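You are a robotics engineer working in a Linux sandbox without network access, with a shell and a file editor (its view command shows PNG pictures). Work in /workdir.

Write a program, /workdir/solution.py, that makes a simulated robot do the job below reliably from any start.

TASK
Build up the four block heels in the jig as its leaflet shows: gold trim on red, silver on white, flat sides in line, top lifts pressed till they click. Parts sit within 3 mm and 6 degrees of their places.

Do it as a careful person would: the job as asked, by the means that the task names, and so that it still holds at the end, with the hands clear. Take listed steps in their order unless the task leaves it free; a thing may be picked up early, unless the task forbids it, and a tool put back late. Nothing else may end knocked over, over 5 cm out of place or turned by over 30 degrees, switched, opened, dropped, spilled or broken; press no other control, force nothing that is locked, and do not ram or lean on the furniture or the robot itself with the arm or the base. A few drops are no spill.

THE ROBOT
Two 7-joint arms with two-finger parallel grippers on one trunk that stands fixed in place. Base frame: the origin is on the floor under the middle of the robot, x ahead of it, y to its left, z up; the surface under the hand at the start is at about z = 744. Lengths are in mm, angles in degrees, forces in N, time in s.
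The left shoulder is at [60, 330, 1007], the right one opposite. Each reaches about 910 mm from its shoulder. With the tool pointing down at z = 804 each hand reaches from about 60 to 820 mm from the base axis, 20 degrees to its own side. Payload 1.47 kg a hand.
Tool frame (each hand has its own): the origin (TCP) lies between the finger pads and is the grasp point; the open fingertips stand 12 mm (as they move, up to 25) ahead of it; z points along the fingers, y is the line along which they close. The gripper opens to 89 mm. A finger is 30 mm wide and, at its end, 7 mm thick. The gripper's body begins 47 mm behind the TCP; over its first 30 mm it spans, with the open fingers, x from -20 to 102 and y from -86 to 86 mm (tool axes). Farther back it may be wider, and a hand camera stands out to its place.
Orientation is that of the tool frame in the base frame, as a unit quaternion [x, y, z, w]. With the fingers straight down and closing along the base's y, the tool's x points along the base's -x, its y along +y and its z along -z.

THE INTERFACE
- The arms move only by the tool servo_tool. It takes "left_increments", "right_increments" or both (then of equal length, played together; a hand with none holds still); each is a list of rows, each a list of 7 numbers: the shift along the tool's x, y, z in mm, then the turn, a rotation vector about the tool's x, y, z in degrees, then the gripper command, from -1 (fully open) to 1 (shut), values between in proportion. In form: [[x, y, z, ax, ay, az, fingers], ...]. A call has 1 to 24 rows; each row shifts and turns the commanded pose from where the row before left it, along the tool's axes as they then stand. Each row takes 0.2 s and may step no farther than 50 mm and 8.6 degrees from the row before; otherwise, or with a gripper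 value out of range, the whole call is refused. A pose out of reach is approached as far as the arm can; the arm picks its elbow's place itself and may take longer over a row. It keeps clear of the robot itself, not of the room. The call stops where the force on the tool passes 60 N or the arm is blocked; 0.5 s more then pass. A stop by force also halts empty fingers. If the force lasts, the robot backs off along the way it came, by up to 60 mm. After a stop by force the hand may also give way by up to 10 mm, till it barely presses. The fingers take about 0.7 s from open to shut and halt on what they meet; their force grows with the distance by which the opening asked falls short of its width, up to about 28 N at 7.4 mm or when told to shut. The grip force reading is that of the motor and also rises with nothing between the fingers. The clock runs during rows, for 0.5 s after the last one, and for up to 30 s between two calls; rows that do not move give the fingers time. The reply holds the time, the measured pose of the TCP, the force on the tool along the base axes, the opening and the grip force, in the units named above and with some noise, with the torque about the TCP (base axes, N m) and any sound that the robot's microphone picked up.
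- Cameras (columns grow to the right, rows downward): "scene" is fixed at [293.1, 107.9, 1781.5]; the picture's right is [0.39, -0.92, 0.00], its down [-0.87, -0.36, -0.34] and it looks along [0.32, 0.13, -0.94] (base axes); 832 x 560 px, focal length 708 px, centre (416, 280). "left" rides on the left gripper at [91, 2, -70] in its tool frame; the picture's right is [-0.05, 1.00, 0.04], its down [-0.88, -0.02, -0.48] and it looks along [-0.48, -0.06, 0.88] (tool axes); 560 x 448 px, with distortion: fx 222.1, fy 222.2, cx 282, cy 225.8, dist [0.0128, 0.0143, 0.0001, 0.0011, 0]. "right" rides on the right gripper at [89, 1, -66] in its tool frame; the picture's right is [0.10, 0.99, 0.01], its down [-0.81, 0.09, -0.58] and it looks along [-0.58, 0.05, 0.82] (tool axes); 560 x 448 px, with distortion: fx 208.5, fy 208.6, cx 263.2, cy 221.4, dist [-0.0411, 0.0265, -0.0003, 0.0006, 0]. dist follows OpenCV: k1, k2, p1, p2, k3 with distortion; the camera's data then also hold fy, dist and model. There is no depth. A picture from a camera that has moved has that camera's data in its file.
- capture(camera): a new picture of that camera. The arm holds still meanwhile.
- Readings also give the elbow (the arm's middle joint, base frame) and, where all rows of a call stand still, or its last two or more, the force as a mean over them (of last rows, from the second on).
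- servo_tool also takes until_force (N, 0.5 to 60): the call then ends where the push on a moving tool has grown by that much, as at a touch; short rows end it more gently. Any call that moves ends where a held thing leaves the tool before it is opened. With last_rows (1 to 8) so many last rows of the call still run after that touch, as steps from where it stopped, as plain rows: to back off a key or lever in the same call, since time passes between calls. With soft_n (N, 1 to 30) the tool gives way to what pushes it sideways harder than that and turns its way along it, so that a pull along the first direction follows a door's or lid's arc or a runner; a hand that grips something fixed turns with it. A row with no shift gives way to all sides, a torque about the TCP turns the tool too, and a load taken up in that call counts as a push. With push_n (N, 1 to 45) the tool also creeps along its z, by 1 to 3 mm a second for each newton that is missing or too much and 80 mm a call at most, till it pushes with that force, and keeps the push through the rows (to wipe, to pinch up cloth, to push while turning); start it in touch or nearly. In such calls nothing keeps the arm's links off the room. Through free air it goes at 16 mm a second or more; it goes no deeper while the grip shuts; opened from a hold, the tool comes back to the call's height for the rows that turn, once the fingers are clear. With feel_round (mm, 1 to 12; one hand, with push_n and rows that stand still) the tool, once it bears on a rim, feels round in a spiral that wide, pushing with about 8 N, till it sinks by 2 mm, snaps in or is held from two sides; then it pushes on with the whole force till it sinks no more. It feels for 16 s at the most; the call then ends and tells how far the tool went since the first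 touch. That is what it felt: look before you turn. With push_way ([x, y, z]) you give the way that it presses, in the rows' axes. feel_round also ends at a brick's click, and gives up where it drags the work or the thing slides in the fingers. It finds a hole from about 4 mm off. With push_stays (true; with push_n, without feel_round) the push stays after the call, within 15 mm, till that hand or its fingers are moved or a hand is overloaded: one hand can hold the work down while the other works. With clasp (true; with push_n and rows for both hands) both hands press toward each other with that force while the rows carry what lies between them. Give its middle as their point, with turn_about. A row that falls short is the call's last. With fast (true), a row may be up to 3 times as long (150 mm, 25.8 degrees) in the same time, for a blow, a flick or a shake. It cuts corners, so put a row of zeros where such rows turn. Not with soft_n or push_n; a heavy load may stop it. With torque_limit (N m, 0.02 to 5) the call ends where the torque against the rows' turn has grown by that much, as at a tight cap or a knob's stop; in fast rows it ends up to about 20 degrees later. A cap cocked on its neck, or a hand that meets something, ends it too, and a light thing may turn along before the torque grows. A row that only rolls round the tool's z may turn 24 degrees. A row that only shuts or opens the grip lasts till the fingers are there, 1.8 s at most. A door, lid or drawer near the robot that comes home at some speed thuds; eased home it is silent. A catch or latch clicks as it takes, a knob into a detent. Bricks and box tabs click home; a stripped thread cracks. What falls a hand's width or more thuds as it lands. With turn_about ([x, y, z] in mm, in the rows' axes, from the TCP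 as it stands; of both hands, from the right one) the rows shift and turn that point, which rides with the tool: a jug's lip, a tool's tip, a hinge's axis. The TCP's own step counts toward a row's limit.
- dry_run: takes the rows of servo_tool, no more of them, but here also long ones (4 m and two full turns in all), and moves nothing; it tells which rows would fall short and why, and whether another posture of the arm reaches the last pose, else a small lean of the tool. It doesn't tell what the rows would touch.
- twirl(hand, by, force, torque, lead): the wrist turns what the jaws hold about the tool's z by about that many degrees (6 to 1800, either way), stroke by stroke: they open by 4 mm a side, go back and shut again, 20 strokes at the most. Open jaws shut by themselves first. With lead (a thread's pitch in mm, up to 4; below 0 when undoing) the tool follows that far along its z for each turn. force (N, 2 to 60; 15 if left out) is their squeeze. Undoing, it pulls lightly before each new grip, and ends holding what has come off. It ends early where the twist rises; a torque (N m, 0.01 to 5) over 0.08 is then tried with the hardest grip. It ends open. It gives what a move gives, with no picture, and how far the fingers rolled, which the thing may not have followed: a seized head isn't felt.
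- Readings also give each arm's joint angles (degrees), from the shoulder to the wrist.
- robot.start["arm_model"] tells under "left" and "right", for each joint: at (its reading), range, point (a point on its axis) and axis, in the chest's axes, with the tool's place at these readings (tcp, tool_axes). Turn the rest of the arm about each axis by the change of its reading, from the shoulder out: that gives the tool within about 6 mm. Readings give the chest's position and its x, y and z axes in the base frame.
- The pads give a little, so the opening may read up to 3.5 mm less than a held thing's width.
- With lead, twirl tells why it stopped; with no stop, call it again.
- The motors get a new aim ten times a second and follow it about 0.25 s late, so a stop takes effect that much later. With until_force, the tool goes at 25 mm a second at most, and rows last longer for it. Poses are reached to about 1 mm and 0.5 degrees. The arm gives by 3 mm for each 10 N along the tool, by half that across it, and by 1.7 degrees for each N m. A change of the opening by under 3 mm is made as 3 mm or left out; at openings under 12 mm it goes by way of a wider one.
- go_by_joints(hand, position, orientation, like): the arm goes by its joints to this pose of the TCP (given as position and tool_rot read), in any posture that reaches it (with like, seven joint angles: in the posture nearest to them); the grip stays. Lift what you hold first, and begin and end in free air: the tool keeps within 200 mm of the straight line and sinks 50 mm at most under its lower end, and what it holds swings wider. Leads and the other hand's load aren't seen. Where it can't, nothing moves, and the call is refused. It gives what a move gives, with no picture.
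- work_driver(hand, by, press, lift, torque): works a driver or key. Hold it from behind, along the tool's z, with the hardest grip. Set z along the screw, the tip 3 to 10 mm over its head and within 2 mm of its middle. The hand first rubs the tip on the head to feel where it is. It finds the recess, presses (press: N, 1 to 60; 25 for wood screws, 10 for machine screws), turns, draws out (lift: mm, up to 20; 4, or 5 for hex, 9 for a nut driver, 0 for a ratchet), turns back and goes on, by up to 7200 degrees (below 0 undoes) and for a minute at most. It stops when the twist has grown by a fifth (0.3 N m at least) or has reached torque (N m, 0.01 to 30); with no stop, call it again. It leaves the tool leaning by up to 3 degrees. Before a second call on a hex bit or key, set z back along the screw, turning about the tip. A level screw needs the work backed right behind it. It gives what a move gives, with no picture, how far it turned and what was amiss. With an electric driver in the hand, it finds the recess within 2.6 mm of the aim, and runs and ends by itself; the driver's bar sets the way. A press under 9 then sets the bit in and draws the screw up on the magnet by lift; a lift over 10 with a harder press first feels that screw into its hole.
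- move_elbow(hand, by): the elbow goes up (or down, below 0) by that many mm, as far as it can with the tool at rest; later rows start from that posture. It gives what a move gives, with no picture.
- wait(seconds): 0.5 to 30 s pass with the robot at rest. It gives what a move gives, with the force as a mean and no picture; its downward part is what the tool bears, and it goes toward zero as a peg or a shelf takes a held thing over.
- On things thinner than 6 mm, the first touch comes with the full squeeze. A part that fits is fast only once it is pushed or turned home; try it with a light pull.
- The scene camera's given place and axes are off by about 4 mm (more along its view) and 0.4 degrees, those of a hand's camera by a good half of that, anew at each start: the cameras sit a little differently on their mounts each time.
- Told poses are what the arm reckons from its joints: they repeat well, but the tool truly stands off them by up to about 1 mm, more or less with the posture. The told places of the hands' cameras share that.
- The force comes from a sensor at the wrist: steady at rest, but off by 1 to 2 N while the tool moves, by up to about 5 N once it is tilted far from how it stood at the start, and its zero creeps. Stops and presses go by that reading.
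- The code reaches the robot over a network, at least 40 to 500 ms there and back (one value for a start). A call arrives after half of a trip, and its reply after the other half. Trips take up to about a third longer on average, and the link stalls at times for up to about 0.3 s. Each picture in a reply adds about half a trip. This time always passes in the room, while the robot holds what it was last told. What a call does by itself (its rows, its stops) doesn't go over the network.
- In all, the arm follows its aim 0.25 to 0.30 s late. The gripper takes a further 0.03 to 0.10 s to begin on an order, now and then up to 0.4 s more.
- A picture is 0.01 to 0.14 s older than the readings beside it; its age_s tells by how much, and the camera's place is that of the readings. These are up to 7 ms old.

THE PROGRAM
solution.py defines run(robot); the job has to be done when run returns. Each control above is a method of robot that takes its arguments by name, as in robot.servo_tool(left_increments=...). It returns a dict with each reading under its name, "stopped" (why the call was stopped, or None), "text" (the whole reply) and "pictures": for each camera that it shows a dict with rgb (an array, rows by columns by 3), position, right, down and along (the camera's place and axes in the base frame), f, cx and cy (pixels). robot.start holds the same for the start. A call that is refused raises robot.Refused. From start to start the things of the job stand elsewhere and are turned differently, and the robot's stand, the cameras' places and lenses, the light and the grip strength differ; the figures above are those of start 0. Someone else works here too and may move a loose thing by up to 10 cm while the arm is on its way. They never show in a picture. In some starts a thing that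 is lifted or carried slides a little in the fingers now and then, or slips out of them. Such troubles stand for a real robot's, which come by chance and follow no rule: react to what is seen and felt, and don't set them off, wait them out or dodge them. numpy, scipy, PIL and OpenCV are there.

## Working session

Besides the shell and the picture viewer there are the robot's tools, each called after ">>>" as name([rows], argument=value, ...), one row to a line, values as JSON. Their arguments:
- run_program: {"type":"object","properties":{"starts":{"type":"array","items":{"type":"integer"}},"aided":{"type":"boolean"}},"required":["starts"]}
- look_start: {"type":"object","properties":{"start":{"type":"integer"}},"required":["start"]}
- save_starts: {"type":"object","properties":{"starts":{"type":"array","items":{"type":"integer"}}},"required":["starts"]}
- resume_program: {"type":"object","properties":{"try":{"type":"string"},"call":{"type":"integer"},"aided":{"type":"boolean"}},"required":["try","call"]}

Start 0 reads:
time: 0.0
left_position: [371.2, 454.3, 1099.9]
left_tool_rot: [-0.001, 1.0, 0.0, 0.0]
left_force: [0.0, 0.0, 0.0]
left_wrist_torque: [0.0, 0.0, 0.0]
left_finger_gap: 88.8
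left_gripper_force: 0.0
left_joint angles: [-63.5, -32.9, 29.6, 120.4, 15.6, 89.1, 141.7]
left_elbow: [29.1, 209.9, 1278.0]
right_position: [390.2, 31.1, 1070.5]
right_tool_rot: [-0.001, 1.0, 0.0, 0.0]
right_force: [0.0, 0.0, 0.0]
right_wrist_torque: [0.0, 0.0, 0.0]
right_finger_gap: 88.8
right_gripper_force: 0.1
right_joint angles: [43.4, 2.0, 4.3, 97.6, -0.2, 80.4, -132.4]
right_elbow: [103.2, -284.0, 1298.1]
chest position: [0.0, 0.0, 1007.1]
chest axes: [[1.0, 0.0004, 0.0], [-0.0004, 1.0, 0.0], [0.0, 0.0, 1.0]]
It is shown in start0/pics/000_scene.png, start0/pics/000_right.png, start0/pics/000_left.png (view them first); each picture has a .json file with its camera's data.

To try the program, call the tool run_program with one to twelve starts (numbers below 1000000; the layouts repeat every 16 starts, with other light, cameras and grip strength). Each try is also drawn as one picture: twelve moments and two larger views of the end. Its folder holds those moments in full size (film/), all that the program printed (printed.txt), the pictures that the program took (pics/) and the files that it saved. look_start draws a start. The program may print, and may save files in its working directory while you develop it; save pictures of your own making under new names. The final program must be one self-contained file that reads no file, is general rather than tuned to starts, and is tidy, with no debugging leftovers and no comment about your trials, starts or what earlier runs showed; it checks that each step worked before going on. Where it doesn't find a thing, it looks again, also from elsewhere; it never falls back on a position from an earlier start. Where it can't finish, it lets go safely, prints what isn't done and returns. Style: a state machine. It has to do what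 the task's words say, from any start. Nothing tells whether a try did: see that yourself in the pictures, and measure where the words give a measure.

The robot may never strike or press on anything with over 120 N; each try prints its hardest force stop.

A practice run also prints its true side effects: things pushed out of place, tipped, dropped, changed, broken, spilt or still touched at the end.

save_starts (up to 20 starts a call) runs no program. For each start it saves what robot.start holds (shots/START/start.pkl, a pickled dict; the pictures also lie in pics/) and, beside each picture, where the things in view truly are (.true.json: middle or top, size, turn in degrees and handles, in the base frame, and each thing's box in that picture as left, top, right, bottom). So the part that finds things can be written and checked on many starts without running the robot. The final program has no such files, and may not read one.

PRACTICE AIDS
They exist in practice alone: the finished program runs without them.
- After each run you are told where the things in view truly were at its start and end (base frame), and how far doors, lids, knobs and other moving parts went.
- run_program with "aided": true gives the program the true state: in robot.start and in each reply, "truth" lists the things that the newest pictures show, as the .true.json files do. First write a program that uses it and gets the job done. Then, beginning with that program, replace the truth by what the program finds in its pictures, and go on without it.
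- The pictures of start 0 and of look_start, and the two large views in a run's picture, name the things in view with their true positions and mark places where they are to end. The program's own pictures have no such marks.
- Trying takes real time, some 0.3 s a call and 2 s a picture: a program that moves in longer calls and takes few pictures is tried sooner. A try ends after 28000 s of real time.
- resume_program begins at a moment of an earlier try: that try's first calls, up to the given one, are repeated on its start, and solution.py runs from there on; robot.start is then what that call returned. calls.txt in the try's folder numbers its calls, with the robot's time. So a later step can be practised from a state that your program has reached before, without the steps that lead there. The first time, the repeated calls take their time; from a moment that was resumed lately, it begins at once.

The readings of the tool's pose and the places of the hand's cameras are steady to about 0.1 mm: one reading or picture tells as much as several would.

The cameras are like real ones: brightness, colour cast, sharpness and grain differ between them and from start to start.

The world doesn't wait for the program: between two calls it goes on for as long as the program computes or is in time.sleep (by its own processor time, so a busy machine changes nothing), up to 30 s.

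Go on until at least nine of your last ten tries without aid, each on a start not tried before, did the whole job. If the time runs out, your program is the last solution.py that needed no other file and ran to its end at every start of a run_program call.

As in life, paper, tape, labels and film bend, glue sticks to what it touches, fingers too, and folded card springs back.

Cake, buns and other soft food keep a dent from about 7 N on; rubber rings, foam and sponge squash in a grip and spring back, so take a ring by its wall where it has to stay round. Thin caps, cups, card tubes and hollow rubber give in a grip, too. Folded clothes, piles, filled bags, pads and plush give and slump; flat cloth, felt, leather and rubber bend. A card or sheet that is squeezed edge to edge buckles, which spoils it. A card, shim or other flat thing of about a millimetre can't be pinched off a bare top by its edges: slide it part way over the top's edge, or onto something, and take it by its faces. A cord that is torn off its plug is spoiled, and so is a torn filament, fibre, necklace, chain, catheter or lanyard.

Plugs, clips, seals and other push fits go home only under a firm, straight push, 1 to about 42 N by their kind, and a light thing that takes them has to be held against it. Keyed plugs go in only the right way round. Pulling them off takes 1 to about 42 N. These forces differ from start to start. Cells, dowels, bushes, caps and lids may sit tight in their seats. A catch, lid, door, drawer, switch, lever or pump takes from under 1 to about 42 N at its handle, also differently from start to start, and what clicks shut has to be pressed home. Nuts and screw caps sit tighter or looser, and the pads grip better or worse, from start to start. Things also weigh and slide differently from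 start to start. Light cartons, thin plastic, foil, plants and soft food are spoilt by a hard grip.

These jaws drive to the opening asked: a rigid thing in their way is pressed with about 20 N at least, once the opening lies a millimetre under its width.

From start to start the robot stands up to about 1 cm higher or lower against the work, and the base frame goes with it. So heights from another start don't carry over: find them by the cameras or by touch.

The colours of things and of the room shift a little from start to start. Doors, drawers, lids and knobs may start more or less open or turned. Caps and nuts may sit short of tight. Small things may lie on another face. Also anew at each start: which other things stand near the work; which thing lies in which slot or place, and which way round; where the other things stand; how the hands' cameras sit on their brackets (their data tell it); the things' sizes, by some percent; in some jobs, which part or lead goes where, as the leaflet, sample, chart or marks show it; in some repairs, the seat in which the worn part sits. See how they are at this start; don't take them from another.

```bash
cd /workdir; ls -laR . | head -50; cat start0/pics/*.json
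```

```text
.:
total 16
drwxr-xr-x  4 agent agent 4096 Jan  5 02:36 .
drwxr-xr-x 22 root  root  4096 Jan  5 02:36 ..
drwxr-xr-x  2 agent agent 4096 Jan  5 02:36 pics
drwxr-xr-x  3 agent agent 4096 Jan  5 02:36 start0

./pics:
total 8
drwxr-xr-x 2 agent agent 4096 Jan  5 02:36 .
drwxr-xr-x 4 agent agent 4096 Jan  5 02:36 ..

./start0:
total 12
drwxr-xr-x 3 agent agent 4096 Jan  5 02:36 .
drwxr-xr-x 4 agent agent 4096 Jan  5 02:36 ..
drwxr-xr-x 2 agent agent 4096 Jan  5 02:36 pics

./start0/pics:
total 1388
drwxr-xr-x 2 agent agent   4096 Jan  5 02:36 .
drwxr-xr-x 3 agent agent   4096 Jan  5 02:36 ..
-rw-r--r-- 1 agent agent    273 Jan  1  1970 000_left.json
-rw-r--r-- 1 agent agent 338174 Jan  1  1970 000_left.png
-rw-r--r-- 1 agent agent    275 Jan  1  1970 000_right.json
-rw-r--r-- 1 agent agent 319412 Jan  1  1970 000_right.png
-rw-r--r-- 1 agent agent    196 Jan  1  1970 000_scene.json
-rw-r--r-- 1 agent agent 737703 Jan  1  1970 000_scene.png
{"position": [279.1, 456.3, 1169.3], "right": [0.0471, 0.9979, -0.0432], "down": [0.8779, -0.0208, 0.4785], "along": [0.4767, -0.0604, -0.877], "f": 222.1, "cx": 282.0, "cy": 225.8, "fy": 222.2, "dist": [0.0128, 0.0143, 0.0001, 0.0011, 0], "model": "radial", "age_s": 0.04}{"position": [301.2, 33.1, 1138.0], "right": [-0.1032, 0.9946, -0.0133], "down": [0.8108, 0.0918, 0.5781], "along": [0.5762, 0.0489, -0.8159], "f": 208.5, "cx": 263.2, "cy": 221.4, "fy": 208.6, "dist": [-0.0411, 0.0265, -0.0003, 0.0006, 0], "model": "radial", "age_s": 0.046}{"position": [293.1, 107.9, 1781.5], "right": [0.3857, -0.9226, 0.0], "down": [-0.8671, -0.3625, -0.3418], "along": [0.3153, 0.1318, -0.9398], "f": 707.7, "cx": 416.0, "cy": 280.0, "age_s": 0.063}
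```

View /workdir/start0/pics/000_scene.png

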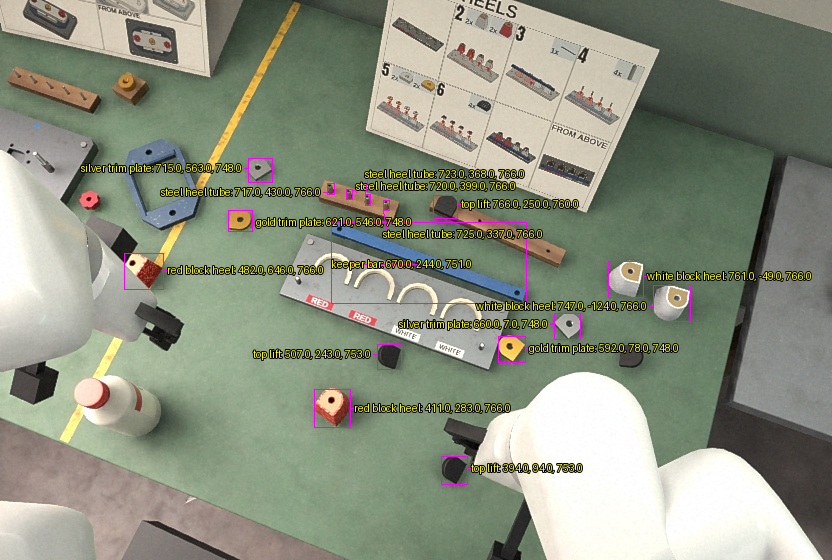

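View /workdir/start0/pics/000_right.png

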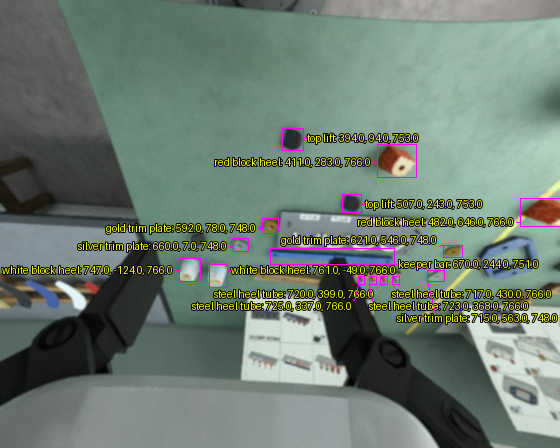

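View /workdir/start0/pics/000_left.png

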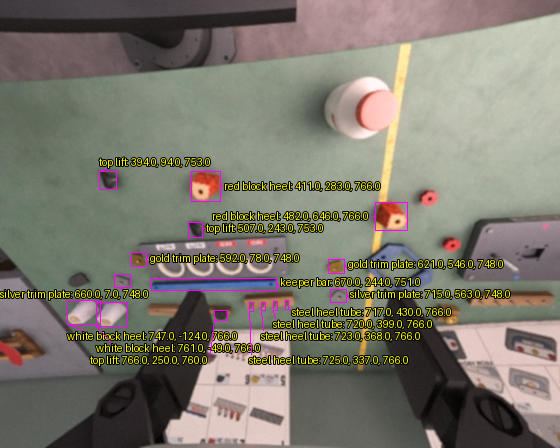

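>>> save_starts(starts=[0,1,2,3,4,5,6,7,8,9,10,11,12,13,14,15])

```text
shots/0: start.pkl, pics/000_scene.true.json, pics/000_right.true.json, pics/000_left.true.json
shots/1: start.pkl, pics/000_scene.true.json, pics/000_right.true.json, pics/000_left.true.json
shots/2: start.pkl, pics/000_scene.true.json, pics/000_right.true.json, pics/000_left.true.json
shots/3: start.pkl, pics/000_scene.true.json, pics/000_right.true.json, pics/000_left.true.json
shots/4: start.pkl, pics/000_scene.true.json, pics/000_right.true.json, pics/000_left.true.json
shots/5: start.pkl, pics/000_scene.true.json, pics/000_right.true.json, pics/000_left.true.json
shots/6: start.pkl, pics/000_scene.true.json, pics/000_right.true.json, pics/000_left.true.json
shots/7: start.pkl, pics/000_scene.true.json, pics/000_right.true.json, pics/000_left.true.json
shots/8: start.pkl, pics/000_scene.true.json, pics/000_right.true.json, pics/000_left.true.json
shots/9: start.pkl, pics/000_scene.true.json, pics/000_right.true.json, pics/000_left.true.json
shots/10: start.pkl, pics/000_scene.true.json, pics/000_right.true.json, pics/000_left.true.json
shots/11: start.pkl, pics/000_scene.true.json, pics/000_right.true.json, pics/000_left.true.json
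shots/12: start.pkl, pics/000_scene.true.json, pics/000_right.true.json, pics/000_left.true.json
shots/13: start.pkl, pics/000_scene.true.json, pics/000_right.true.json, pics/000_left.true.json
shots/14: start.pkl, pics/000_scene.true.json, pics/000_right.true.json, pics/000_left.true.json
shots/15: start.pkl, pics/000_scene.true.json, pics/000_right.true.json, pics/000_left.true.json
```

>>> look_start(start=1)

```text
time: 0.0
left_position: [422.0, 327.9, 1040.9]
left_tool_rot: [-0.002, 1.0, -0.001, 0.0]
left_force: [0.0, 0.0, 0.0]
left_wrist_torque: [0.0, 0.0, 0.0]
left_finger_gap: 88.9
left_gripper_force: 0.0
left_joint angles: [82.8, -55.0, -53.9, 123.5, -41.5, 94.9, -139.4]
left_elbow: [74.0, 555.9, 1200.0]
right_position: [461.0, -40.5, 998.3]
right_tool_rot: [0.001, 1.0, 0.0, 0.0]
right_force: [0.0, 0.0, 0.0]
right_wrist_torque: [0.0, 0.0, 0.0]
right_finger_gap: 88.9
right_gripper_force: 0.1
right_joint angles: [29.7, 3.7, 6.3, 107.5, -0.4, 68.9, -143.8]
right_elbow: [119.0, -290.1, 1296.0]
chest position: [0.1, -0.0, 1007.0]
chest axes: [[1.0, 0.0, 0.0], [0.0, 1.0, 0.0], [0.0, 0.0, 1.0]]
pictures: runs/002_start1/pics/000_scene.png, runs/002_start1/pics/000_right.png, runs/002_start1/pics/000_left.png
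```

```bash
cd /workdir; ls shots/0/pics; cat shots/0/pics/000_scene.true.json; python3 -c "
import pickle
s=pickle.load(open('shots/0/start.pkl','rb'))
for k,v in s.items():
    if k!='pictures': print(k, v)
for c,p in s['pictures'].items():
    print(c,{k:(v if k!='rgb' else v.shape) for k,v in p.items()})
"; nproc; free -g; python3 -V; pip list 2>/dev/null
```

```text
000_left.json
000_left.png
000_left.true.json
000_right.json
000_right.png
000_right.true.json
000_scene.json
000_scene.png
000_scene.true.json
{"time_s": 0.0, "things": [{"name": "keeper bar", "centre": [670.0, 244.0, 751.0], "size": [319.0, 17.0, 13.0], "yaw": 92.0, "tilt": 0, "foot_top_z": [744.0, 757.0], "box": [331, 222, 526, 303]}, {"name": "red block heel", "centre": [482.0, 646.0, 766.0], "size": [45.0, 46.0, 44.0], "yaw": -3.0, "tilt": 0, "foot_top_z": [744.0, 788.0], "box": [124, 253, 163, 289]}, {"name": "steel heel tube", "centre": [717.0, 430.0, 766.0], "size": [8.0, 7.0, 35.0], "yaw": 80.0, "tilt": 0, "foot_top_z": [749.0, 784.0], "box": [327, 183, 334, 194]}, {"name": "gold trim plate", "centre": [592.0, 78.0, 748.0], "size": [33.0, 33.0, 8.0], "yaw": -15.0, "tilt": 0, "foot_top_z": [744.0, 752.0], "box": [498, 336, 525, 362]}, {"name": "red block heel", "centre": [411.0, 283.0, 766.0], "size": [45.0, 46.0, 44.0], "yaw": -102.0, "tilt": 0, "foot_top_z": [744.0, 788.0], "box": [314, 389, 350, 427]}, {"name": "steel heel tube", "centre": [720.0, 399.0, 766.0], "size": [8.0, 7.0, 35.0], "yaw": 63.0, "tilt": 0, "foot_top_z": [749.0, 784.0], "box": [346, 189, 352, 199]}, {"name": "gold trim plate", "centre": [621.0, 546.0, 748.0], "size": [33.0, 33.0, 8.0], "yaw": -161.0, "tilt": 0, "foot_top_z": [744.0, 752.0], "box": [228, 210, 252, 231]}, {"name": "white block heel", "centre": [747.0, -124.0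, 766.0], "size": [45.0, 46.0, 44.0], "yaw": 95.0, "tilt": 0, "foot_top_z": [744.0, 788.0], "box": [653, 285, 690, 321]}, {"name": "steel heel tube", "centre": [723.0, 368.0, 766.0], "size": [8.0, 7.0, 35.0], "yaw": 82.0, "tilt": 0, "foot_top_z": [749.0, 784.0], "box": [365, 194, 370, 205]}, {"name": "silver trim plate", "centre": [715.0, 563.0, 748.0], "size": [33.0, 33.0, 8.0], "yaw": -31.0, "tilt": 0, "foot_top_z": [744.0, 752.0], "box": [248, 158, 272, 182]}, {"name": "white block heel", "centre": [761.0, -49.0, 766.0], "size": [45.0, 46.0, 44.0], "yaw": 6.0, "tilt": 0, "foot_top_z": [744.0, 788.0], "box": [608, 261, 643, 297]}, {"name": "steel heel tube", "centre": [725.0, 337.0, 766.0], "size": [8.0, 7.0, 35.0], "yaw": -107.0, "tilt": 0, "foot_top_z": [749.0, 784.0], "box": [383, 200, 389, 210]}, {"name": "silver trim plate", "centre": [660.0, 7.0, 748.0], "size": [33.0, 33.0, 8.0], "yaw": -119.0, "tilt": 0, "foot_top_z": [744.0, 752.0], "box": [554, 313, 580, 339]}, {"name": "top lift", "centre": [766.0, 250.0, 760.0], "size": [33.0, 33.0, 19.0], "yaw": -93.0, "tilt": 0, "foot_top_z": [750.0, 770.0], "box": [433, 195, 457, 218]}, {"name": "top lift", "centre": [507.0, 243.0, 753.0], "size": [33.0, 33.0, 19.0], "yaw": 8.0, "tilt": 36, "foot_top_z": [735.0, 770.0], "box": [377, 344, 401, 369]}, {"name": "top lift", "centre": [394.0, 94.0, 753.0], "size": [33.0, 33.0, 19.0], "yaw": -7.0, "tilt": 36, "foot_top_z": [735.0, 770.0], "box": [441, 456, 467, 484]}]}stopped None
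text time: 0.0
left_position: [371.2, 454.3, 1099.9]
left_tool_rot: [-0.001, 1.0, 0.0, 0.0]
left_force: [0.0, 0.0, 0.0]
left_wrist_torque: [0.0, 0.0, 0.0]
left_finger_gap: 88.8
left_gripper_force: 0.0
left_joint angles: [-63.5, -32.9, 29.6, 120.4, 15.6, 89.1, 141.7]
left_elbow: [29.1, 209.9, 1278.0]
right_position: [390.2, 31.1, 1070.5]
right_tool_rot: [-0.001, 1.0, 0.0, 0.0]
right_force: [0.0, 0.0, 0.0]
right_wrist_torque: [0.0, 0.0, 0.0]
right_finger_gap: 88.8
right_gripper_force: 0.1
right_joint angles: [43.4, 2.0, 4.3, 97.6, -0.2, 80.4, -132.4]
right_elbow: [103.2, -284.0, 1298.1]
chest position: [0.0, 0.0, 1007.1]
chest axes: [[1.0, 0.0004, 0.0], [-0.0004, 1.0, 0.0], [0.0, 0.0, 1.0]]
time 0.0
left_position [371.2, 454.3, 1099.9]
left_tool_rot [-0.001, 1.0, 0.0, 0.0]
left_force [0.0, 0.0, 0.0]
left_wrist_torque [0.0, 0.0, 0.0]
left_finger_gap 88.8
left_gripper_force 0.0
left_joint angles [-63.5, -32.9, 29.6, 120.4, 15.6, 89.1, 141.7]
left_elbow [29.1, 209.9, 1278.0]
right_position [390.2, 31.1, 1070.5]
right_tool_rot [-0.001, 1.0, 0.0, 0.0]
right_force [0.0, 0.0, 0.0]
right_wrist_torque [0.0, 0.0, 0.0]
right_finger_gap 88.8
right_gripper_force 0.1
right_joint angles [43.4, 2.0, 4.3, 97.6, -0.2, 80.4, -132.4]
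right_elbow [103.2, -284.0, 1298.1]
chest position [0.0, 0.0, 1007.1]
chest axes [[1.0, 0.0004, 0.0], [-0.0004, 1.0, 0.0], [0.0, 0.0, 1.0]]
arm_model {'left': {'at': [-63.5, -32.92, 29.57, 120.39, 15.56, 89.05, 141.75], 'range': [[-175.0, 175.0], [-116.0, 118.0], [-175.0, 175.0], [-3.0, 181.0], [-175.0, 175.0], [-95.0, 178.0], [-175.0, 175.0]], 'point': [[60.0, 330.0, 0.0], [60.0, 330.0, 0.0], [-11.1, 187.5, 245.9], [29.2, 210.2, 270.8], [311.8, 407.0, 339.6], [311.8, 407.0, 339.6], [371.5, 454.0, 242.6]], 'axis': [[0.0, 0.0, -1.0], [-0.8949, 0.4462, 0.0], [0.2425, 0.4864, -0.8394], [-0.5935, 0.7588, 0.2682], [-0.7847, -0.6197, 0.0169], [-0.6198, 0.7848, 0.0], [0.0003, 0.0002, 1.0]], 'slides': [False, False, False, False, False, False, False], 'tcp': [371.4, 454.0, 92.8], 'tool_axes': [[-1.0, -0.0009, 0.0003], [-0.0009, 1.0, -0.0002], [-0.0003, -0.0002, -1.0]]}, 'right': {'at': [43.38, 1.98, 4.27, 97.65, -0.15, 80.37, -132.39], 'range': [[-175.0, 175.0], [-116.0, 118.0], [-175.0, 175.0], [-3.0, 181.0], [-175.0, 175.0], [-95.0, 178.0], [-175.0, 175.0]], 'point': [[60.0, -330.0, 0.0], [60.0, -330.0, 0.0], [67.4, -323.0, 292.8], [102.7, -284.3, 291.0], [339.0, -25.2, 310.2], [339.0, -25.2, 310.2], [390.2, 31.0, 213.2]], 'axis': [[0.0, 0.0, 1.0], [-0.6868, 0.7268, 0.0], [0.0251, 0.0237, 0.9994], [-0.739, 0.6738, 0.0026], [0.664, 0.7289, -0.1671], [-0.7393, 0.6734, -0.0001], [0.0001, 0.0, -1.0]], 'slides': [False, False, False, False, False, False, False], 'tcp': [390.2, 31.0, 63.4], 'tool_axes': [[-1.0, -0.001, -0.0001], [-0.001, 1.0, 0.0], [0.0001, 0.0, -1.0]]}}
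scene {'position': array([ 293.1,  107.9, 1781.5]), 'right': array([ 0.3857, -0.9226,  0.    ]), 'down': array([-0.8671, -0.3625, -0.3418]), 'along': array([ 0.3153,  0.1318, -0.9398]), 'f': 707.7, 'cx': 416.0, 'cy': 280.0, 'age_s': 0.063, 'rgb': (560, 832, 3)}
right {'position': array([ 301.2,   33.1, 1138. ]), 'right': array([-0.1032,  0.9946, -0.0133]), 'down': array([0.8108, 0.0918, 0.5781]), 'along': array([ 0.5762,  0.0489, -0.8159]), 'f': 208.5, 'cx': 263.2, 'cy': 221.4, 'fy': 208.6, 'dist': array([-0.0411,  0.0265, -0.0003,  0.0006,  0.    ]), 'model': 'radial', 'age_s': 0.046, 'rgb': (448, 560, 3)}
left {'position': array([ 279.1,  456.3, 1169.3]), 'right': array([ 0.0471,  0.9979, -0.0432]), 'down': array([ 0.8779, -0.0208,  0.4785]), 'along': array([ 0.4767, -0.0604, -0.877 ]), 'f': 222.1, 'cx': 282.0, 'cy': 225.8, 'fy': 222.2, 'dist': array([0.0128, 0.0143, 0.0001, 0.0011, 0.    ]), 'model': 'radial', 'age_s': 0.04, 'rgb': (448, 560, 3)}
2
               total        used        free      shared  buff/cache   available
Mem:               3           0           3           0           0           3
Swap:              0           0           0
Python 3.13.15
```

View /workdir/runs/002_start1/pics/000_scene.png

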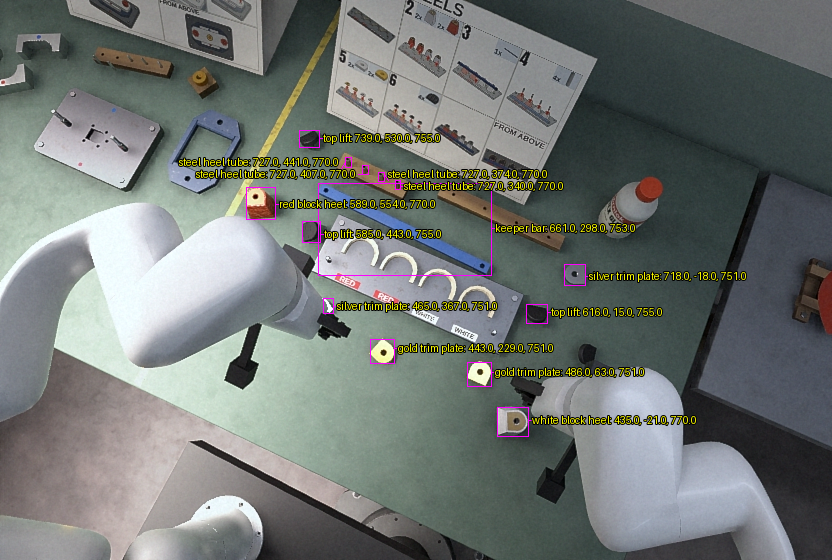

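```bash
cd /workdir; mkdir -p v; cat > up.py <<'EOF'
import sys
from PIL import Image
def up(src,box,s,out):
    im=Image.open(src).convert('RGB').crop(box)
    im.resize((int(im.width*s),int(im.height*s)),Image.LANCZOS).save(out)
if __name__=='__main__':
    a=sys.argv
    up(a[1],tuple(map(int,a[2:6])),float(a[6]),a[7])
EOF
python3 up.py shots/0/pics/000_scene.png 350 0 680 220 4 v/a.png; python3 up.py shots/0/pics/000_scene.png 260 160 700 440 3.2 v/b.png; python3 -c "
import cv2, scipy, numpy; print(cv2.__version__, scipy.__version__, numpy.__version__)"; python3 -c "import torch"; python3 -c "import sklearn"; python3 -c "import matplotlib"; which gcc g++
```

```text
4.12.0 1.16.1 2.3.5Traceback (most recent call last):
  File "<string>", line 1, in <module>
    import torch
ModuleNotFoundError: No module named 'torch'
Traceback (most recent call last):
  File "<string>", line 1, in <module>
    import sklearn
ModuleNotFoundError: No module named 'sklearn'
Traceback (most recent call last):
  File "<string>", line 1, in <module>
    import matplotlib
ModuleNotFoundError: No module named 'matplotlib'
which: no gcc in (/usr/local/sbin:/usr/local/bin:/usr/sbin:/usr/bin:/sbin:/bin)
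which: no g++ in (/usr/local/sbin:/usr/local/bin:/usr/sbin:/usr/bin:/sbin:/bin)
```

View /workdir/v/a.png

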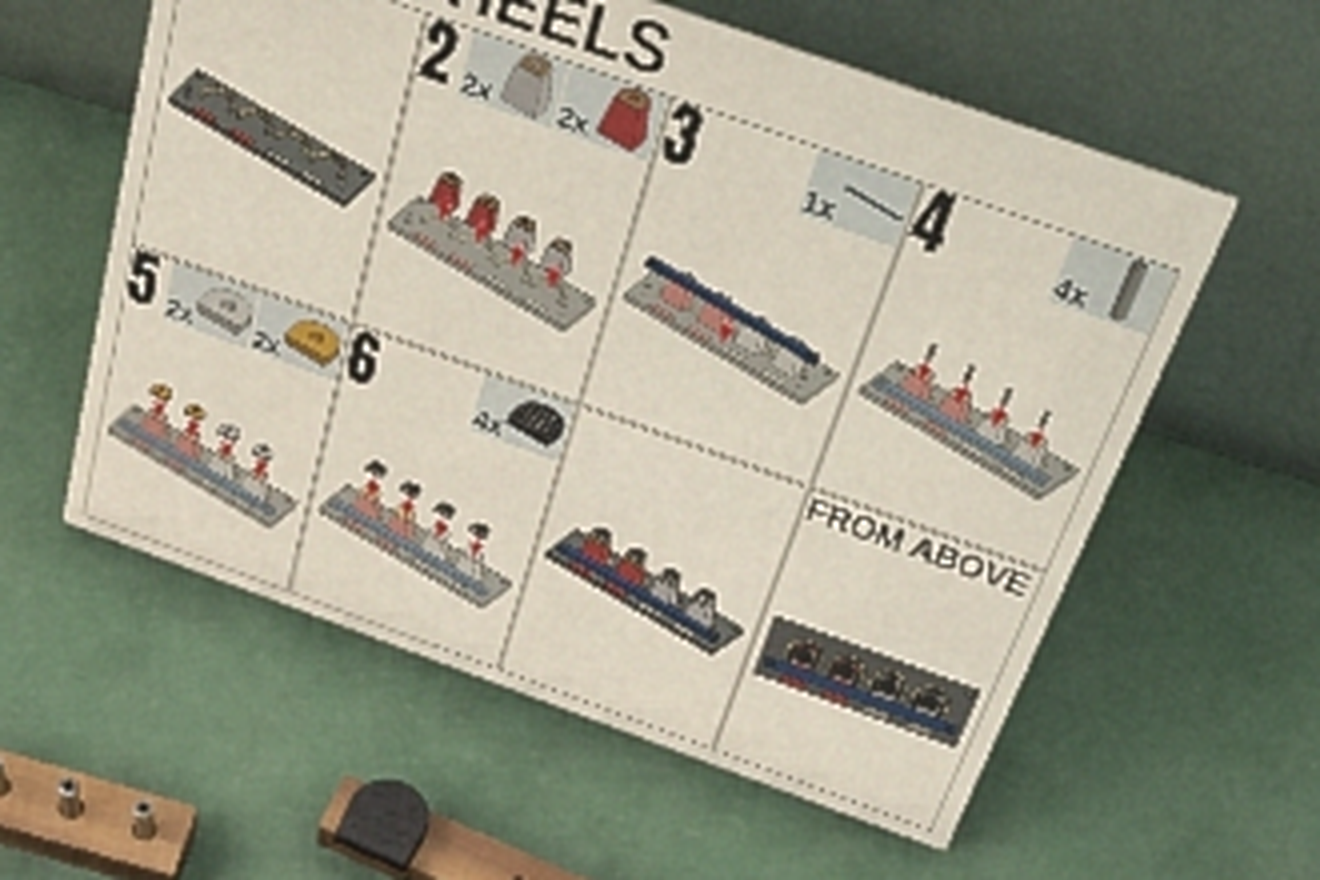

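View /workdir/v/b.png

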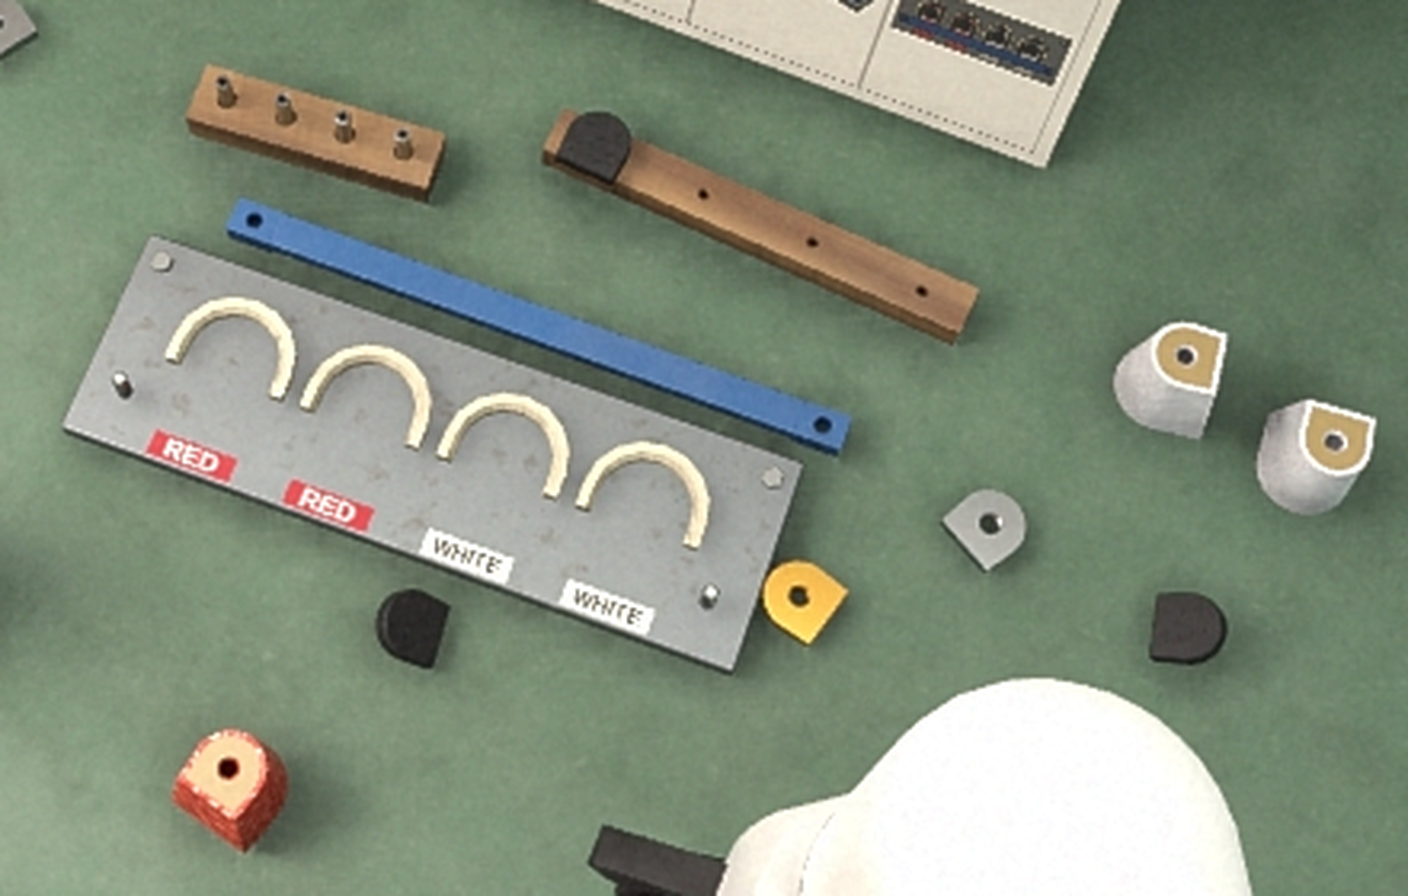

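```bash
cd /workdir; cat > mont.py <<'EOF'
import sys
from PIL import Image, ImageDraw
def mont(files,out,cols=2,s=1.0,box=None,labels=None):
    ims=[Image.open(f).convert('RGB') for f in files]
    if box: ims=[i.crop(box) for i in ims]
    ims=[i.resize((int(i.width*s),int(i.height*s)),Image.LANCZOS) for i in ims]
    w=max(i.width for i in ims);h=max(i.height for i in ims)
    rows=(len(ims)+cols-1)//cols
    M=Image.new('RGB',(w*cols,h*rows))
    for k,i in enumerate(ims):
        M.paste(i,((k%cols)*w,(k//cols)*h))
        ImageDraw.Draw(M).text(((k%cols)*w+3,(k//cols)*h+3),(labels[k] if labels else files[k][-34:]),fill=(255,255,0))
    M.save(out)
if __name__=='__main__':
    mont(sys.argv[4:],sys.argv[1],int(sys.argv[2]),float(sys.argv[3]))
EOF
for g in 0 1 2 3; do f=""; for k in 0 1 2 3; do f="$f shots/$((g*4+k))/pics/000_scene.png"; done; python3 mont.py v/m$g.png 2 1 $f; done
python3 - <<'EOF'
import json,pickle
for s in range(16):
    T={}
    for c in ['scene','left','right']:
        for t in json.load(open(f'shots/{s}/pics/000_{c}.true.json'))['things']:
            T[(t['name'],tuple(t['centre']))]=t
    st=pickle.load(open(f'shots/{s}/start.pkl','rb'))
    print('==',s,len(T),st['left_position'],st['right_position'],st['left_joint angles'],st['right_joint angles'])
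    for k in sorted(T):
        t=T[k]
        if s<3 or t['tilt']>0 or 'keeper' in k[0]: print('  ',t['name'],t['centre'],t['size'],t['yaw'],t['tilt'],t['foot_top_z'],[x for x in t if x not in ('name','centre','size','yaw','tilt','foot_top_z','box')])
EOF
```

```text
== 0 16 [371.2, 454.3, 1099.9] [390.2, 31.1, 1070.5] [-63.5, -32.9, 29.6, 120.4, 15.6, 89.1, 141.7] [43.4, 2.0, 4.3, 97.6, -0.2, 80.4, -132.4]
   gold trim plate [592.0, 78.0, 748.0] [33.0, 33.0, 8.0] -15.0 0 [744.0, 752.0] []
   gold trim plate [621.0, 546.0, 748.0] [33.0, 33.0, 8.0] -161.0 0 [744.0, 752.0] []
   keeper bar [670.0, 244.0, 751.0] [319.0, 17.0, 13.0] 92.0 0 [744.0, 757.0] []
   red block heel [411.0, 283.0, 766.0] [45.0, 46.0, 44.0] -102.0 0 [744.0, 788.0] []
   red block heel [482.0, 646.0, 766.0] [45.0, 46.0, 44.0] -3.0 0 [744.0, 788.0] []
   silver trim plate [660.0, 7.0, 748.0] [33.0, 33.0, 8.0] -119.0 0 [744.0, 752.0] []
   silver trim plate [715.0, 563.0, 748.0] [33.0, 33.0, 8.0] -31.0 0 [744.0, 752.0] []
   steel heel tube [717.0, 430.0, 766.0] [8.0, 7.0, 35.0] 80.0 0 [749.0, 784.0] []
   steel heel tube [720.0, 399.0, 766.0] [8.0, 7.0, 35.0] 63.0 0 [749.0, 784.0] []
   steel heel tube [723.0, 368.0, 766.0] [8.0, 7.0, 35.0] 82.0 0 [749.0, 784.0] []
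   steel heel tube [725.0, 337.0, 766.0] [8.0, 7.0, 35.0] -107.0 0 [749.0, 784.0] []
   top lift [394.0, 94.0, 753.0] [33.0, 33.0, 19.0] -7.0 36 [735.0, 770.0] []
   top lift [507.0, 243.0, 753.0] [33.0, 33.0, 19.0] 8.0 36 [735.0, 770.0] []
   top lift [766.0, 250.0, 760.0] [33.0, 33.0, 19.0] -93.0 0 [750.0, 770.0] []
   white block heel [747.0, -124.0, 766.0] [45.0, 46.0, 44.0] 95.0 0 [744.0, 788.0] []
   white block heel [761.0, -49.0, 766.0] [45.0, 46.0, 44.0] 6.0 0 [744.0, 788.0] []
== 1 16 [422.0, 327.9, 1040.9] [461.0, -40.5, 998.3] [82.8, -55.0, -53.9, 123.5, -41.5, 94.9, -139.4] [29.7, 3.7, 6.3, 107.5, -0.4, 68.9, -143.8]
   gold trim plate [443.0, 229.0, 751.0] [36.0, 36.0, 8.0] 165.0 0 [746.0, 755.0] []
   gold trim plate [486.0, 63.0, 751.0] [36.0, 36.0, 8.0] -88.0 0 [746.0, 755.0] []
   keeper bar [661.0, 298.0, 753.0] [344.0, 19.0, 14.0] -91.0 0 [746.0, 760.0] []
   red block heel [545.0, -122.0, 770.0] [48.0, 49.0, 47.0] -97.0 0 [746.0, 794.0] []
   red block heel [589.0, 554.0, 770.0] [48.0, 49.0, 47.0] -60.0 0 [746.0, 794.0] []
   silver trim plate [465.0, 367.0, 751.0] [36.0, 36.0, 8.0] -27.0 0 [746.0, 755.0] []
   silver trim plate [718.0, -18.0, 751.0] [36.0, 36.0, 8.0] 23.0 0 [746.0, 755.0] []
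   steel heel tube [727.0, 340.0, 770.0] [8.0, 8.0, 37.0] 115.0 0 [752.0, 789.0] []
   steel heel tube [727.0, 374.0, 770.0] [8.0, 8.0, 37.0] 131.0 0 [752.0, 789.0] []
   steel heel tube [727.0, 407.0, 770.0] [8.0, 8.0, 37.0] -52.0 0 [752.0, 789.0] []
   steel heel tube [727.0, 441.0, 770.0] [8.0, 8.0, 37.0] 177.0 0 [752.0, 789.0] []
   top lift [585.0, 443.0, 755.0] [36.0, 36.0, 21.0] -149.0 36 [736.0, 774.0] []
   top lift [616.0, 15.0, 755.0] [36.0, 36.0, 21.0] 103.0 36 [736.0, 774.0] []
   top lift [739.0, 530.0, 755.0] [36.0, 36.0, 21.0] 146.0 36 [736.0, 774.0] []
   white block heel [426.0, 512.0, 770.0] [48.0, 49.0, 47.0] -16.0 0 [746.0, 794.0] []
   white block heel [435.0, -21.0, 770.0] [48.0, 49.0, 47.0] -154.0 0 [746.0, 794.0] []
== 2 16 [428.4, 305.6, 1013.3] [439.0, -148.5, 1012.2] [71.3, -39.7, -52.5, 128.2, -31.0, 80.2, -147.9] [66.5, -14.0, -37.2, 121.0, -8.9, 70.4, -147.1]
   gold trim plate [618.0, -236.0, 735.0] [36.0, 36.0, 9.0] -41.0 0 [731.0, 740.0] []
   gold trim plate [721.0, -92.0, 735.0] [36.0, 36.0, 9.0] -162.0 0 [731.0, 740.0] []
   keeper bar [718.0, 169.0, 738.0] [350.0, 19.0, 14.0] -72.0 0 [731.0, 745.0] []
   red block heel [492.0, 416.0, 755.0] [49.0, 50.0, 48.0] -85.0 0 [731.0, 779.0] []
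   red block heel [658.0, 385.0, 755.0] [49.0, 50.0, 48.0] 4.0 0 [731.0, 779.0] []
   silver trim plate [433.0, 144.0, 735.0] [36.0, 36.0, 9.0] 110.0 0 [731.0, 740.0] []
   silver trim plate [815.0, 405.0, 735.0] [36.0, 36.0, 9.0] 112.0 0 [731.0, 740.0] []
   steel heel tube [751.0, 334.0, 755.0] [9.0, 8.0, 38.0] 37.0 0 [736.0, 774.0] []
   steel heel tube [756.0, 301.0, 755.0] [9.0, 8.0, 38.0] 18.0 0 [736.0, 774.0] []
   steel heel tube [761.0, 267.0, 755.0] [9.0, 8.0, 38.0] -114.0 0 [736.0, 774.0] []
   steel heel tube [766.0, 233.0, 755.0] [9.0, 8.0, 38.0] -122.0 0 [736.0, 774.0] []
   top lift [450.0, 35.0, 740.0] [36.0, 36.0, 21.0] -116.0 36 [721.0, 759.0] []
   top lift [535.0, 126.0, 740.0] [36.0, 36.0, 21.0] -1.0 36 [721.0, 759.0] []
   top lift [816.0, 109.0, 748.0] [36.0, 36.0, 21.0] -103.0 0 [737.0, 759.0] []
   white block heel [502.0, -181.0, 755.0] [49.0, 50.0, 48.0] -176.0 0 [731.0, 779.0] []
   white block heel [804.0, -247.0, 755.0] [49.0, 50.0, 48.0] 10.0 0 [731.0, 779.0] []
== 3 16 [378.5, 266.4, 1084.6] [447.1, -120.3, 1005.7] [63.3, -39.7, -35.3, 124.2, -21.7, 89.9, -145.3] [35.4, -6.9, -6.6, 118.0, -0.8, 68.9, -150.8]
   keeper bar [702.0, 8.0, 750.0] [340.0, 19.0, 13.0] -76.0 0 [744.0, 757.0] []
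   top lift [452.0, -4.0, 752.0] [35.0, 35.0, 21.0] 67.0 36 [734.0, 771.0] []
   top lift [509.0, 178.0, 752.0] [35.0, 35.0, 21.0] 117.0 36 [733.0, 772.0] []
   top lift [680.0, -311.0, 752.0] [35.0, 35.0, 21.0] 136.0 36 [734.0, 771.0] []
== 4 16 [418.2, 200.1, 1032.5] [417.2, -200.1, 1017.3] [55.8, -22.5, -30.3, 125.1, -11.7, 74.8, -149.3] [65.6, -25.0, -38.5, 127.2, -16.0, 73.5, -145.7]
   keeper bar [655.0, -2.0, 745.0] [352.0, 19.0, 14.0] -90.0 0 [738.0, 752.0] []
   top lift [500.0, -25.0, 747.0] [36.0, 36.0, 21.0] 179.0 36 [728.0, 767.0] []
   top lift [517.0, 256.0, 747.0] [36.0, 36.0, 21.0] -12.0 36 [728.0, 767.0] []
   top lift [628.0, -233.0, 747.0] [36.0, 36.0, 21.0] -141.0 36 [728.0, 767.0] []
== 5 16 [426.9, 179.3, 1074.9] [424.2, -184.4, 1067.7] [73.2, -22.7, -41.4, 115.3, -14.9, 82.4, -144.0] [65.6, -21.6, -36.1, 117.2, -12.7, 80.8, -146.5]
   keeper bar [707.0, -72.0, 743.0] [315.0, 17.0, 12.0] -98.0 0 [737.0, 750.0] []
   top lift [496.0, -56.0, 745.0] [33.0, 33.0, 19.0] 27.0 36 [728.0, 763.0] []
   top lift [659.0, -279.0, 745.0] [33.0, 33.0, 19.0] 150.0 36 [728.0, 763.0] []
   top lift [667.0, 293.0, 745.0] [33.0, 33.0, 19.0] 107.0 36 [728.0, 763.0] []
== 6 16 [415.8, 202.9, 1027.2] [432.0, -165.4, 1060.9] [56.1, -23.2, -30.9, 126.3, -12.1, 74.2, -149.3] [65.7, -17.9, -35.8, 115.9, -10.5, 78.9, -146.8]
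   keeper bar [661.0, 94.0, 740.0] [318.0, 17.0, 13.0] -94.0 0 [734.0, 746.0] []
   top lift [446.0, -23.0, 742.0] [33.0, 33.0, 19.0] -82.0 36 [724.0, 759.0] []
   top lift [543.0, -163.0, 742.0] [33.0, 33.0, 19.0] -32.0 36 [724.0, 759.0] []
   top lift [737.0, -257.0, 742.0] [33.0, 33.0, 19.0] 75.0 36 [724.0, 759.0] []
== 7 16 [431.0, 166.9, 1008.9] [407.2, -220.8, 1086.4] [51.1, -15.1, -24.7, 124.2, -6.7, 69.7, -150.5] [90.3, -42.4, -49.0, 117.1, -30.7, 93.3, -132.0]
   keeper bar [694.0, -36.0, 740.0] [342.0, 19.0, 14.0] -80.0 0 [733.0, 747.0] []
   top lift [459.0, 35.0, 742.0] [35.0, 35.0, 21.0] -180.0 36 [723.0, 761.0] []
   top lift [564.0, -236.0, 742.0] [35.0, 35.0, 21.0] -45.0 36 [723.0, 761.0] []
   top lift [680.0, -244.0, 742.0] [35.0, 35.0, 21.0] -82.0 36 [723.0, 761.0] []
== 8 16 [397.5, 237.0, 1060.0] [441.5, -136.9, 1014.9] [69.2, -35.5, -39.9, 124.8, -22.0, 84.4, -142.7] [65.2, -11.8, -35.3, 119.2, -7.3, 70.7, -147.2]
   keeper bar [686.0, 99.0, 738.0] [349.0, 19.0, 14.0] -85.0 0 [731.0, 745.0] []
   top lift [456.0, 86.0, 740.0] [36.0, 36.0, 21.0] -15.0 36 [721.0, 759.0] []
   top lift [773.0, -248.0, 740.0] [36.0, 36.0, 21.0] -61.0 36 [721.0, 759.0] []
== 9 16 [517.8, 224.2, 999.0] [506.6, -324.1, 1037.6] [8.1, -1.1, 4.9, 112.9, 0.0, 68.1, -167.1] [89.9, -33.5, -71.0, 110.3, -31.8, 83.1, -153.1]
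   keeper bar [649.0, 28.0, 752.0] [316.0, 17.0, 13.0] -86.0 0 [746.0, 759.0] []
   top lift [466.0, -218.0, 754.0] [33.0, 33.0, 19.0] 43.0 36 [737.0, 772.0] []
   top lift [583.0, 190.0, 754.0] [33.0, 33.0, 19.0] -172.0 36 [737.0, 772.0] []
   top lift [751.0, -316.0, 754.0] [33.0, 33.0, 19.0] -73.0 36 [737.0, 772.0] []
== 10 16 [351.7, 604.4, 1071.7] [421.4, -191.4, 1067.6] [-36.7, -15.3, -5.6, 115.6, -1.5, 79.7, 138.1] [92.8, -36.5, -52.9, 116.9, -28.4, 87.5, -132.4]
   keeper bar [670.0, 86.0, 748.0] [312.0, 17.0, 12.0] -95.0 0 [742.0, 754.0] []
   top lift [577.0, -320.0, 750.0] [32.0, 32.0, 19.0] 8.0 36 [733.0, 767.0] []
   top lift [672.0, -143.0, 750.0] [32.0, 32.0, 19.0] -20.0 36 [733.0, 767.0] []
   top lift [787.0, -206.0, 750.0] [32.0, 32.0, 19.0] 98.0 36 [733.0, 767.0] []
== 11 16 [442.4, 463.5, 1051.8] [462.2, 16.6, 1081.1] [-36.6, -15.0, 15.2, 118.0, 4.0, 76.6, 157.2] [33.4, 11.0, 8.5, 84.8, -1.6, 84.4, -138.2]
   keeper bar [653.0, 373.0, 753.0] [324.0, 18.0, 13.0] -89.0 0 [746.0, 759.0] []
   top lift [435.0, 197.0, 755.0] [34.0, 34.0, 20.0] 4.0 36 [737.0, 772.0] []
   top lift [544.0, 716.0, 755.0] [34.0, 34.0, 20.0] -111.0 36 [737.0, 772.0] []
   top lift [675.0, 154.0, 755.0] [34.0, 34.0, 20.0] -121.0 36 [737.0, 772.0] []
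== 12 16 [453.5, 245.1, 1003.8] [435.4, -155.1, 1023.8] [76.3, -26.9, -54.7, 124.6, -22.7, 73.1, -148.3] [66.3, -15.7, -36.9, 120.4, -9.8, 72.6, -146.7]
   keeper bar [714.0, 75.0, 746.0] [325.0, 18.0, 13.0] -86.0 0 [740.0, 752.0] []
   top lift [463.0, 148.0, 748.0] [34.0, 34.0, 20.0] 121.0 36 [730.0, 766.0] []
   top lift [538.0, -86.0, 748.0] [34.0, 34.0, 20.0] -106.0 36 [730.0, 766.0] []
   top lift [700.0, -189.0, 748.0] [34.0, 34.0, 20.0] 176.0 36 [730.0, 766.0] []
== 13 16 [356.8, 162.3, 1087.9] [383.1, -83.0, 1064.9] [38.7, -26.7, -7.0, 122.3, -3.2, 84.3, -147.2] [45.2, -14.2, -6.8, 115.5, -1.7, 78.6, -140.8]
   keeper bar [743.0, 102.0, 747.0] [349.0, 19.0, 14.0] -88.0 0 [740.0, 754.0] []
   top lift [485.0, 80.0, 749.0] [36.0, 36.0, 21.0] -137.0 36 [730.0, 768.0] []
   top lift [589.0, -191.0, 749.0] [36.0, 36.0, 21.0] 122.0 36 [730.0, 768.0] []
   top lift [784.0, -242.0, 749.0] [36.0, 36.0, 21.0] 17.0 36 [730.0, 768.0] []
== 14 16 [422.1, 313.0, 1072.1] [390.2, -32.2, 1063.1] [60.1, -33.9, -42.5, 120.8, -22.2, 85.9, -155.5] [38.3, -6.8, 3.5, 108.6, 0.4, 78.2, -138.3]
   keeper bar [662.0, 236.0, 754.0] [320.0, 18.0, 13.0] -97.0 0 [748.0, 761.0] []
   top lift [625.0, -18.0, 756.0] [33.0, 33.0, 19.0] -5.0 36 [738.0, 774.0] []
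   top lift [754.0, 417.0, 756.0] [33.0, 33.0, 19.0] -3.0 36 [738.0, 774.0] []
== 15 16 [442.5, 135.1, 1045.6] [407.5, -220.5, 1050.8] [47.4, -10.2, -18.7, 114.4, -3.4, 75.4, -150.4] [64.7, -29.8, -37.2, 124.6, -17.7, 80.2, -145.5]
   keeper bar [785.0, -78.0, 747.0] [320.0, 18.0, 13.0] -82.0 0 [740.0, 753.0] []
   top lift [479.0, -181.0, 749.0] [33.0, 33.0, 19.0] -90.0 36 [731.0, 766.0] []
   top lift [694.0, -233.0, 749.0] [33.0, 33.0, 19.0] -19.0 36 [731.0, 766.0] []
   top lift [765.0, -292.0, 749.0] [33.0, 33.0, 19.0] -60.0 36 [731.0, 766.0] []
```

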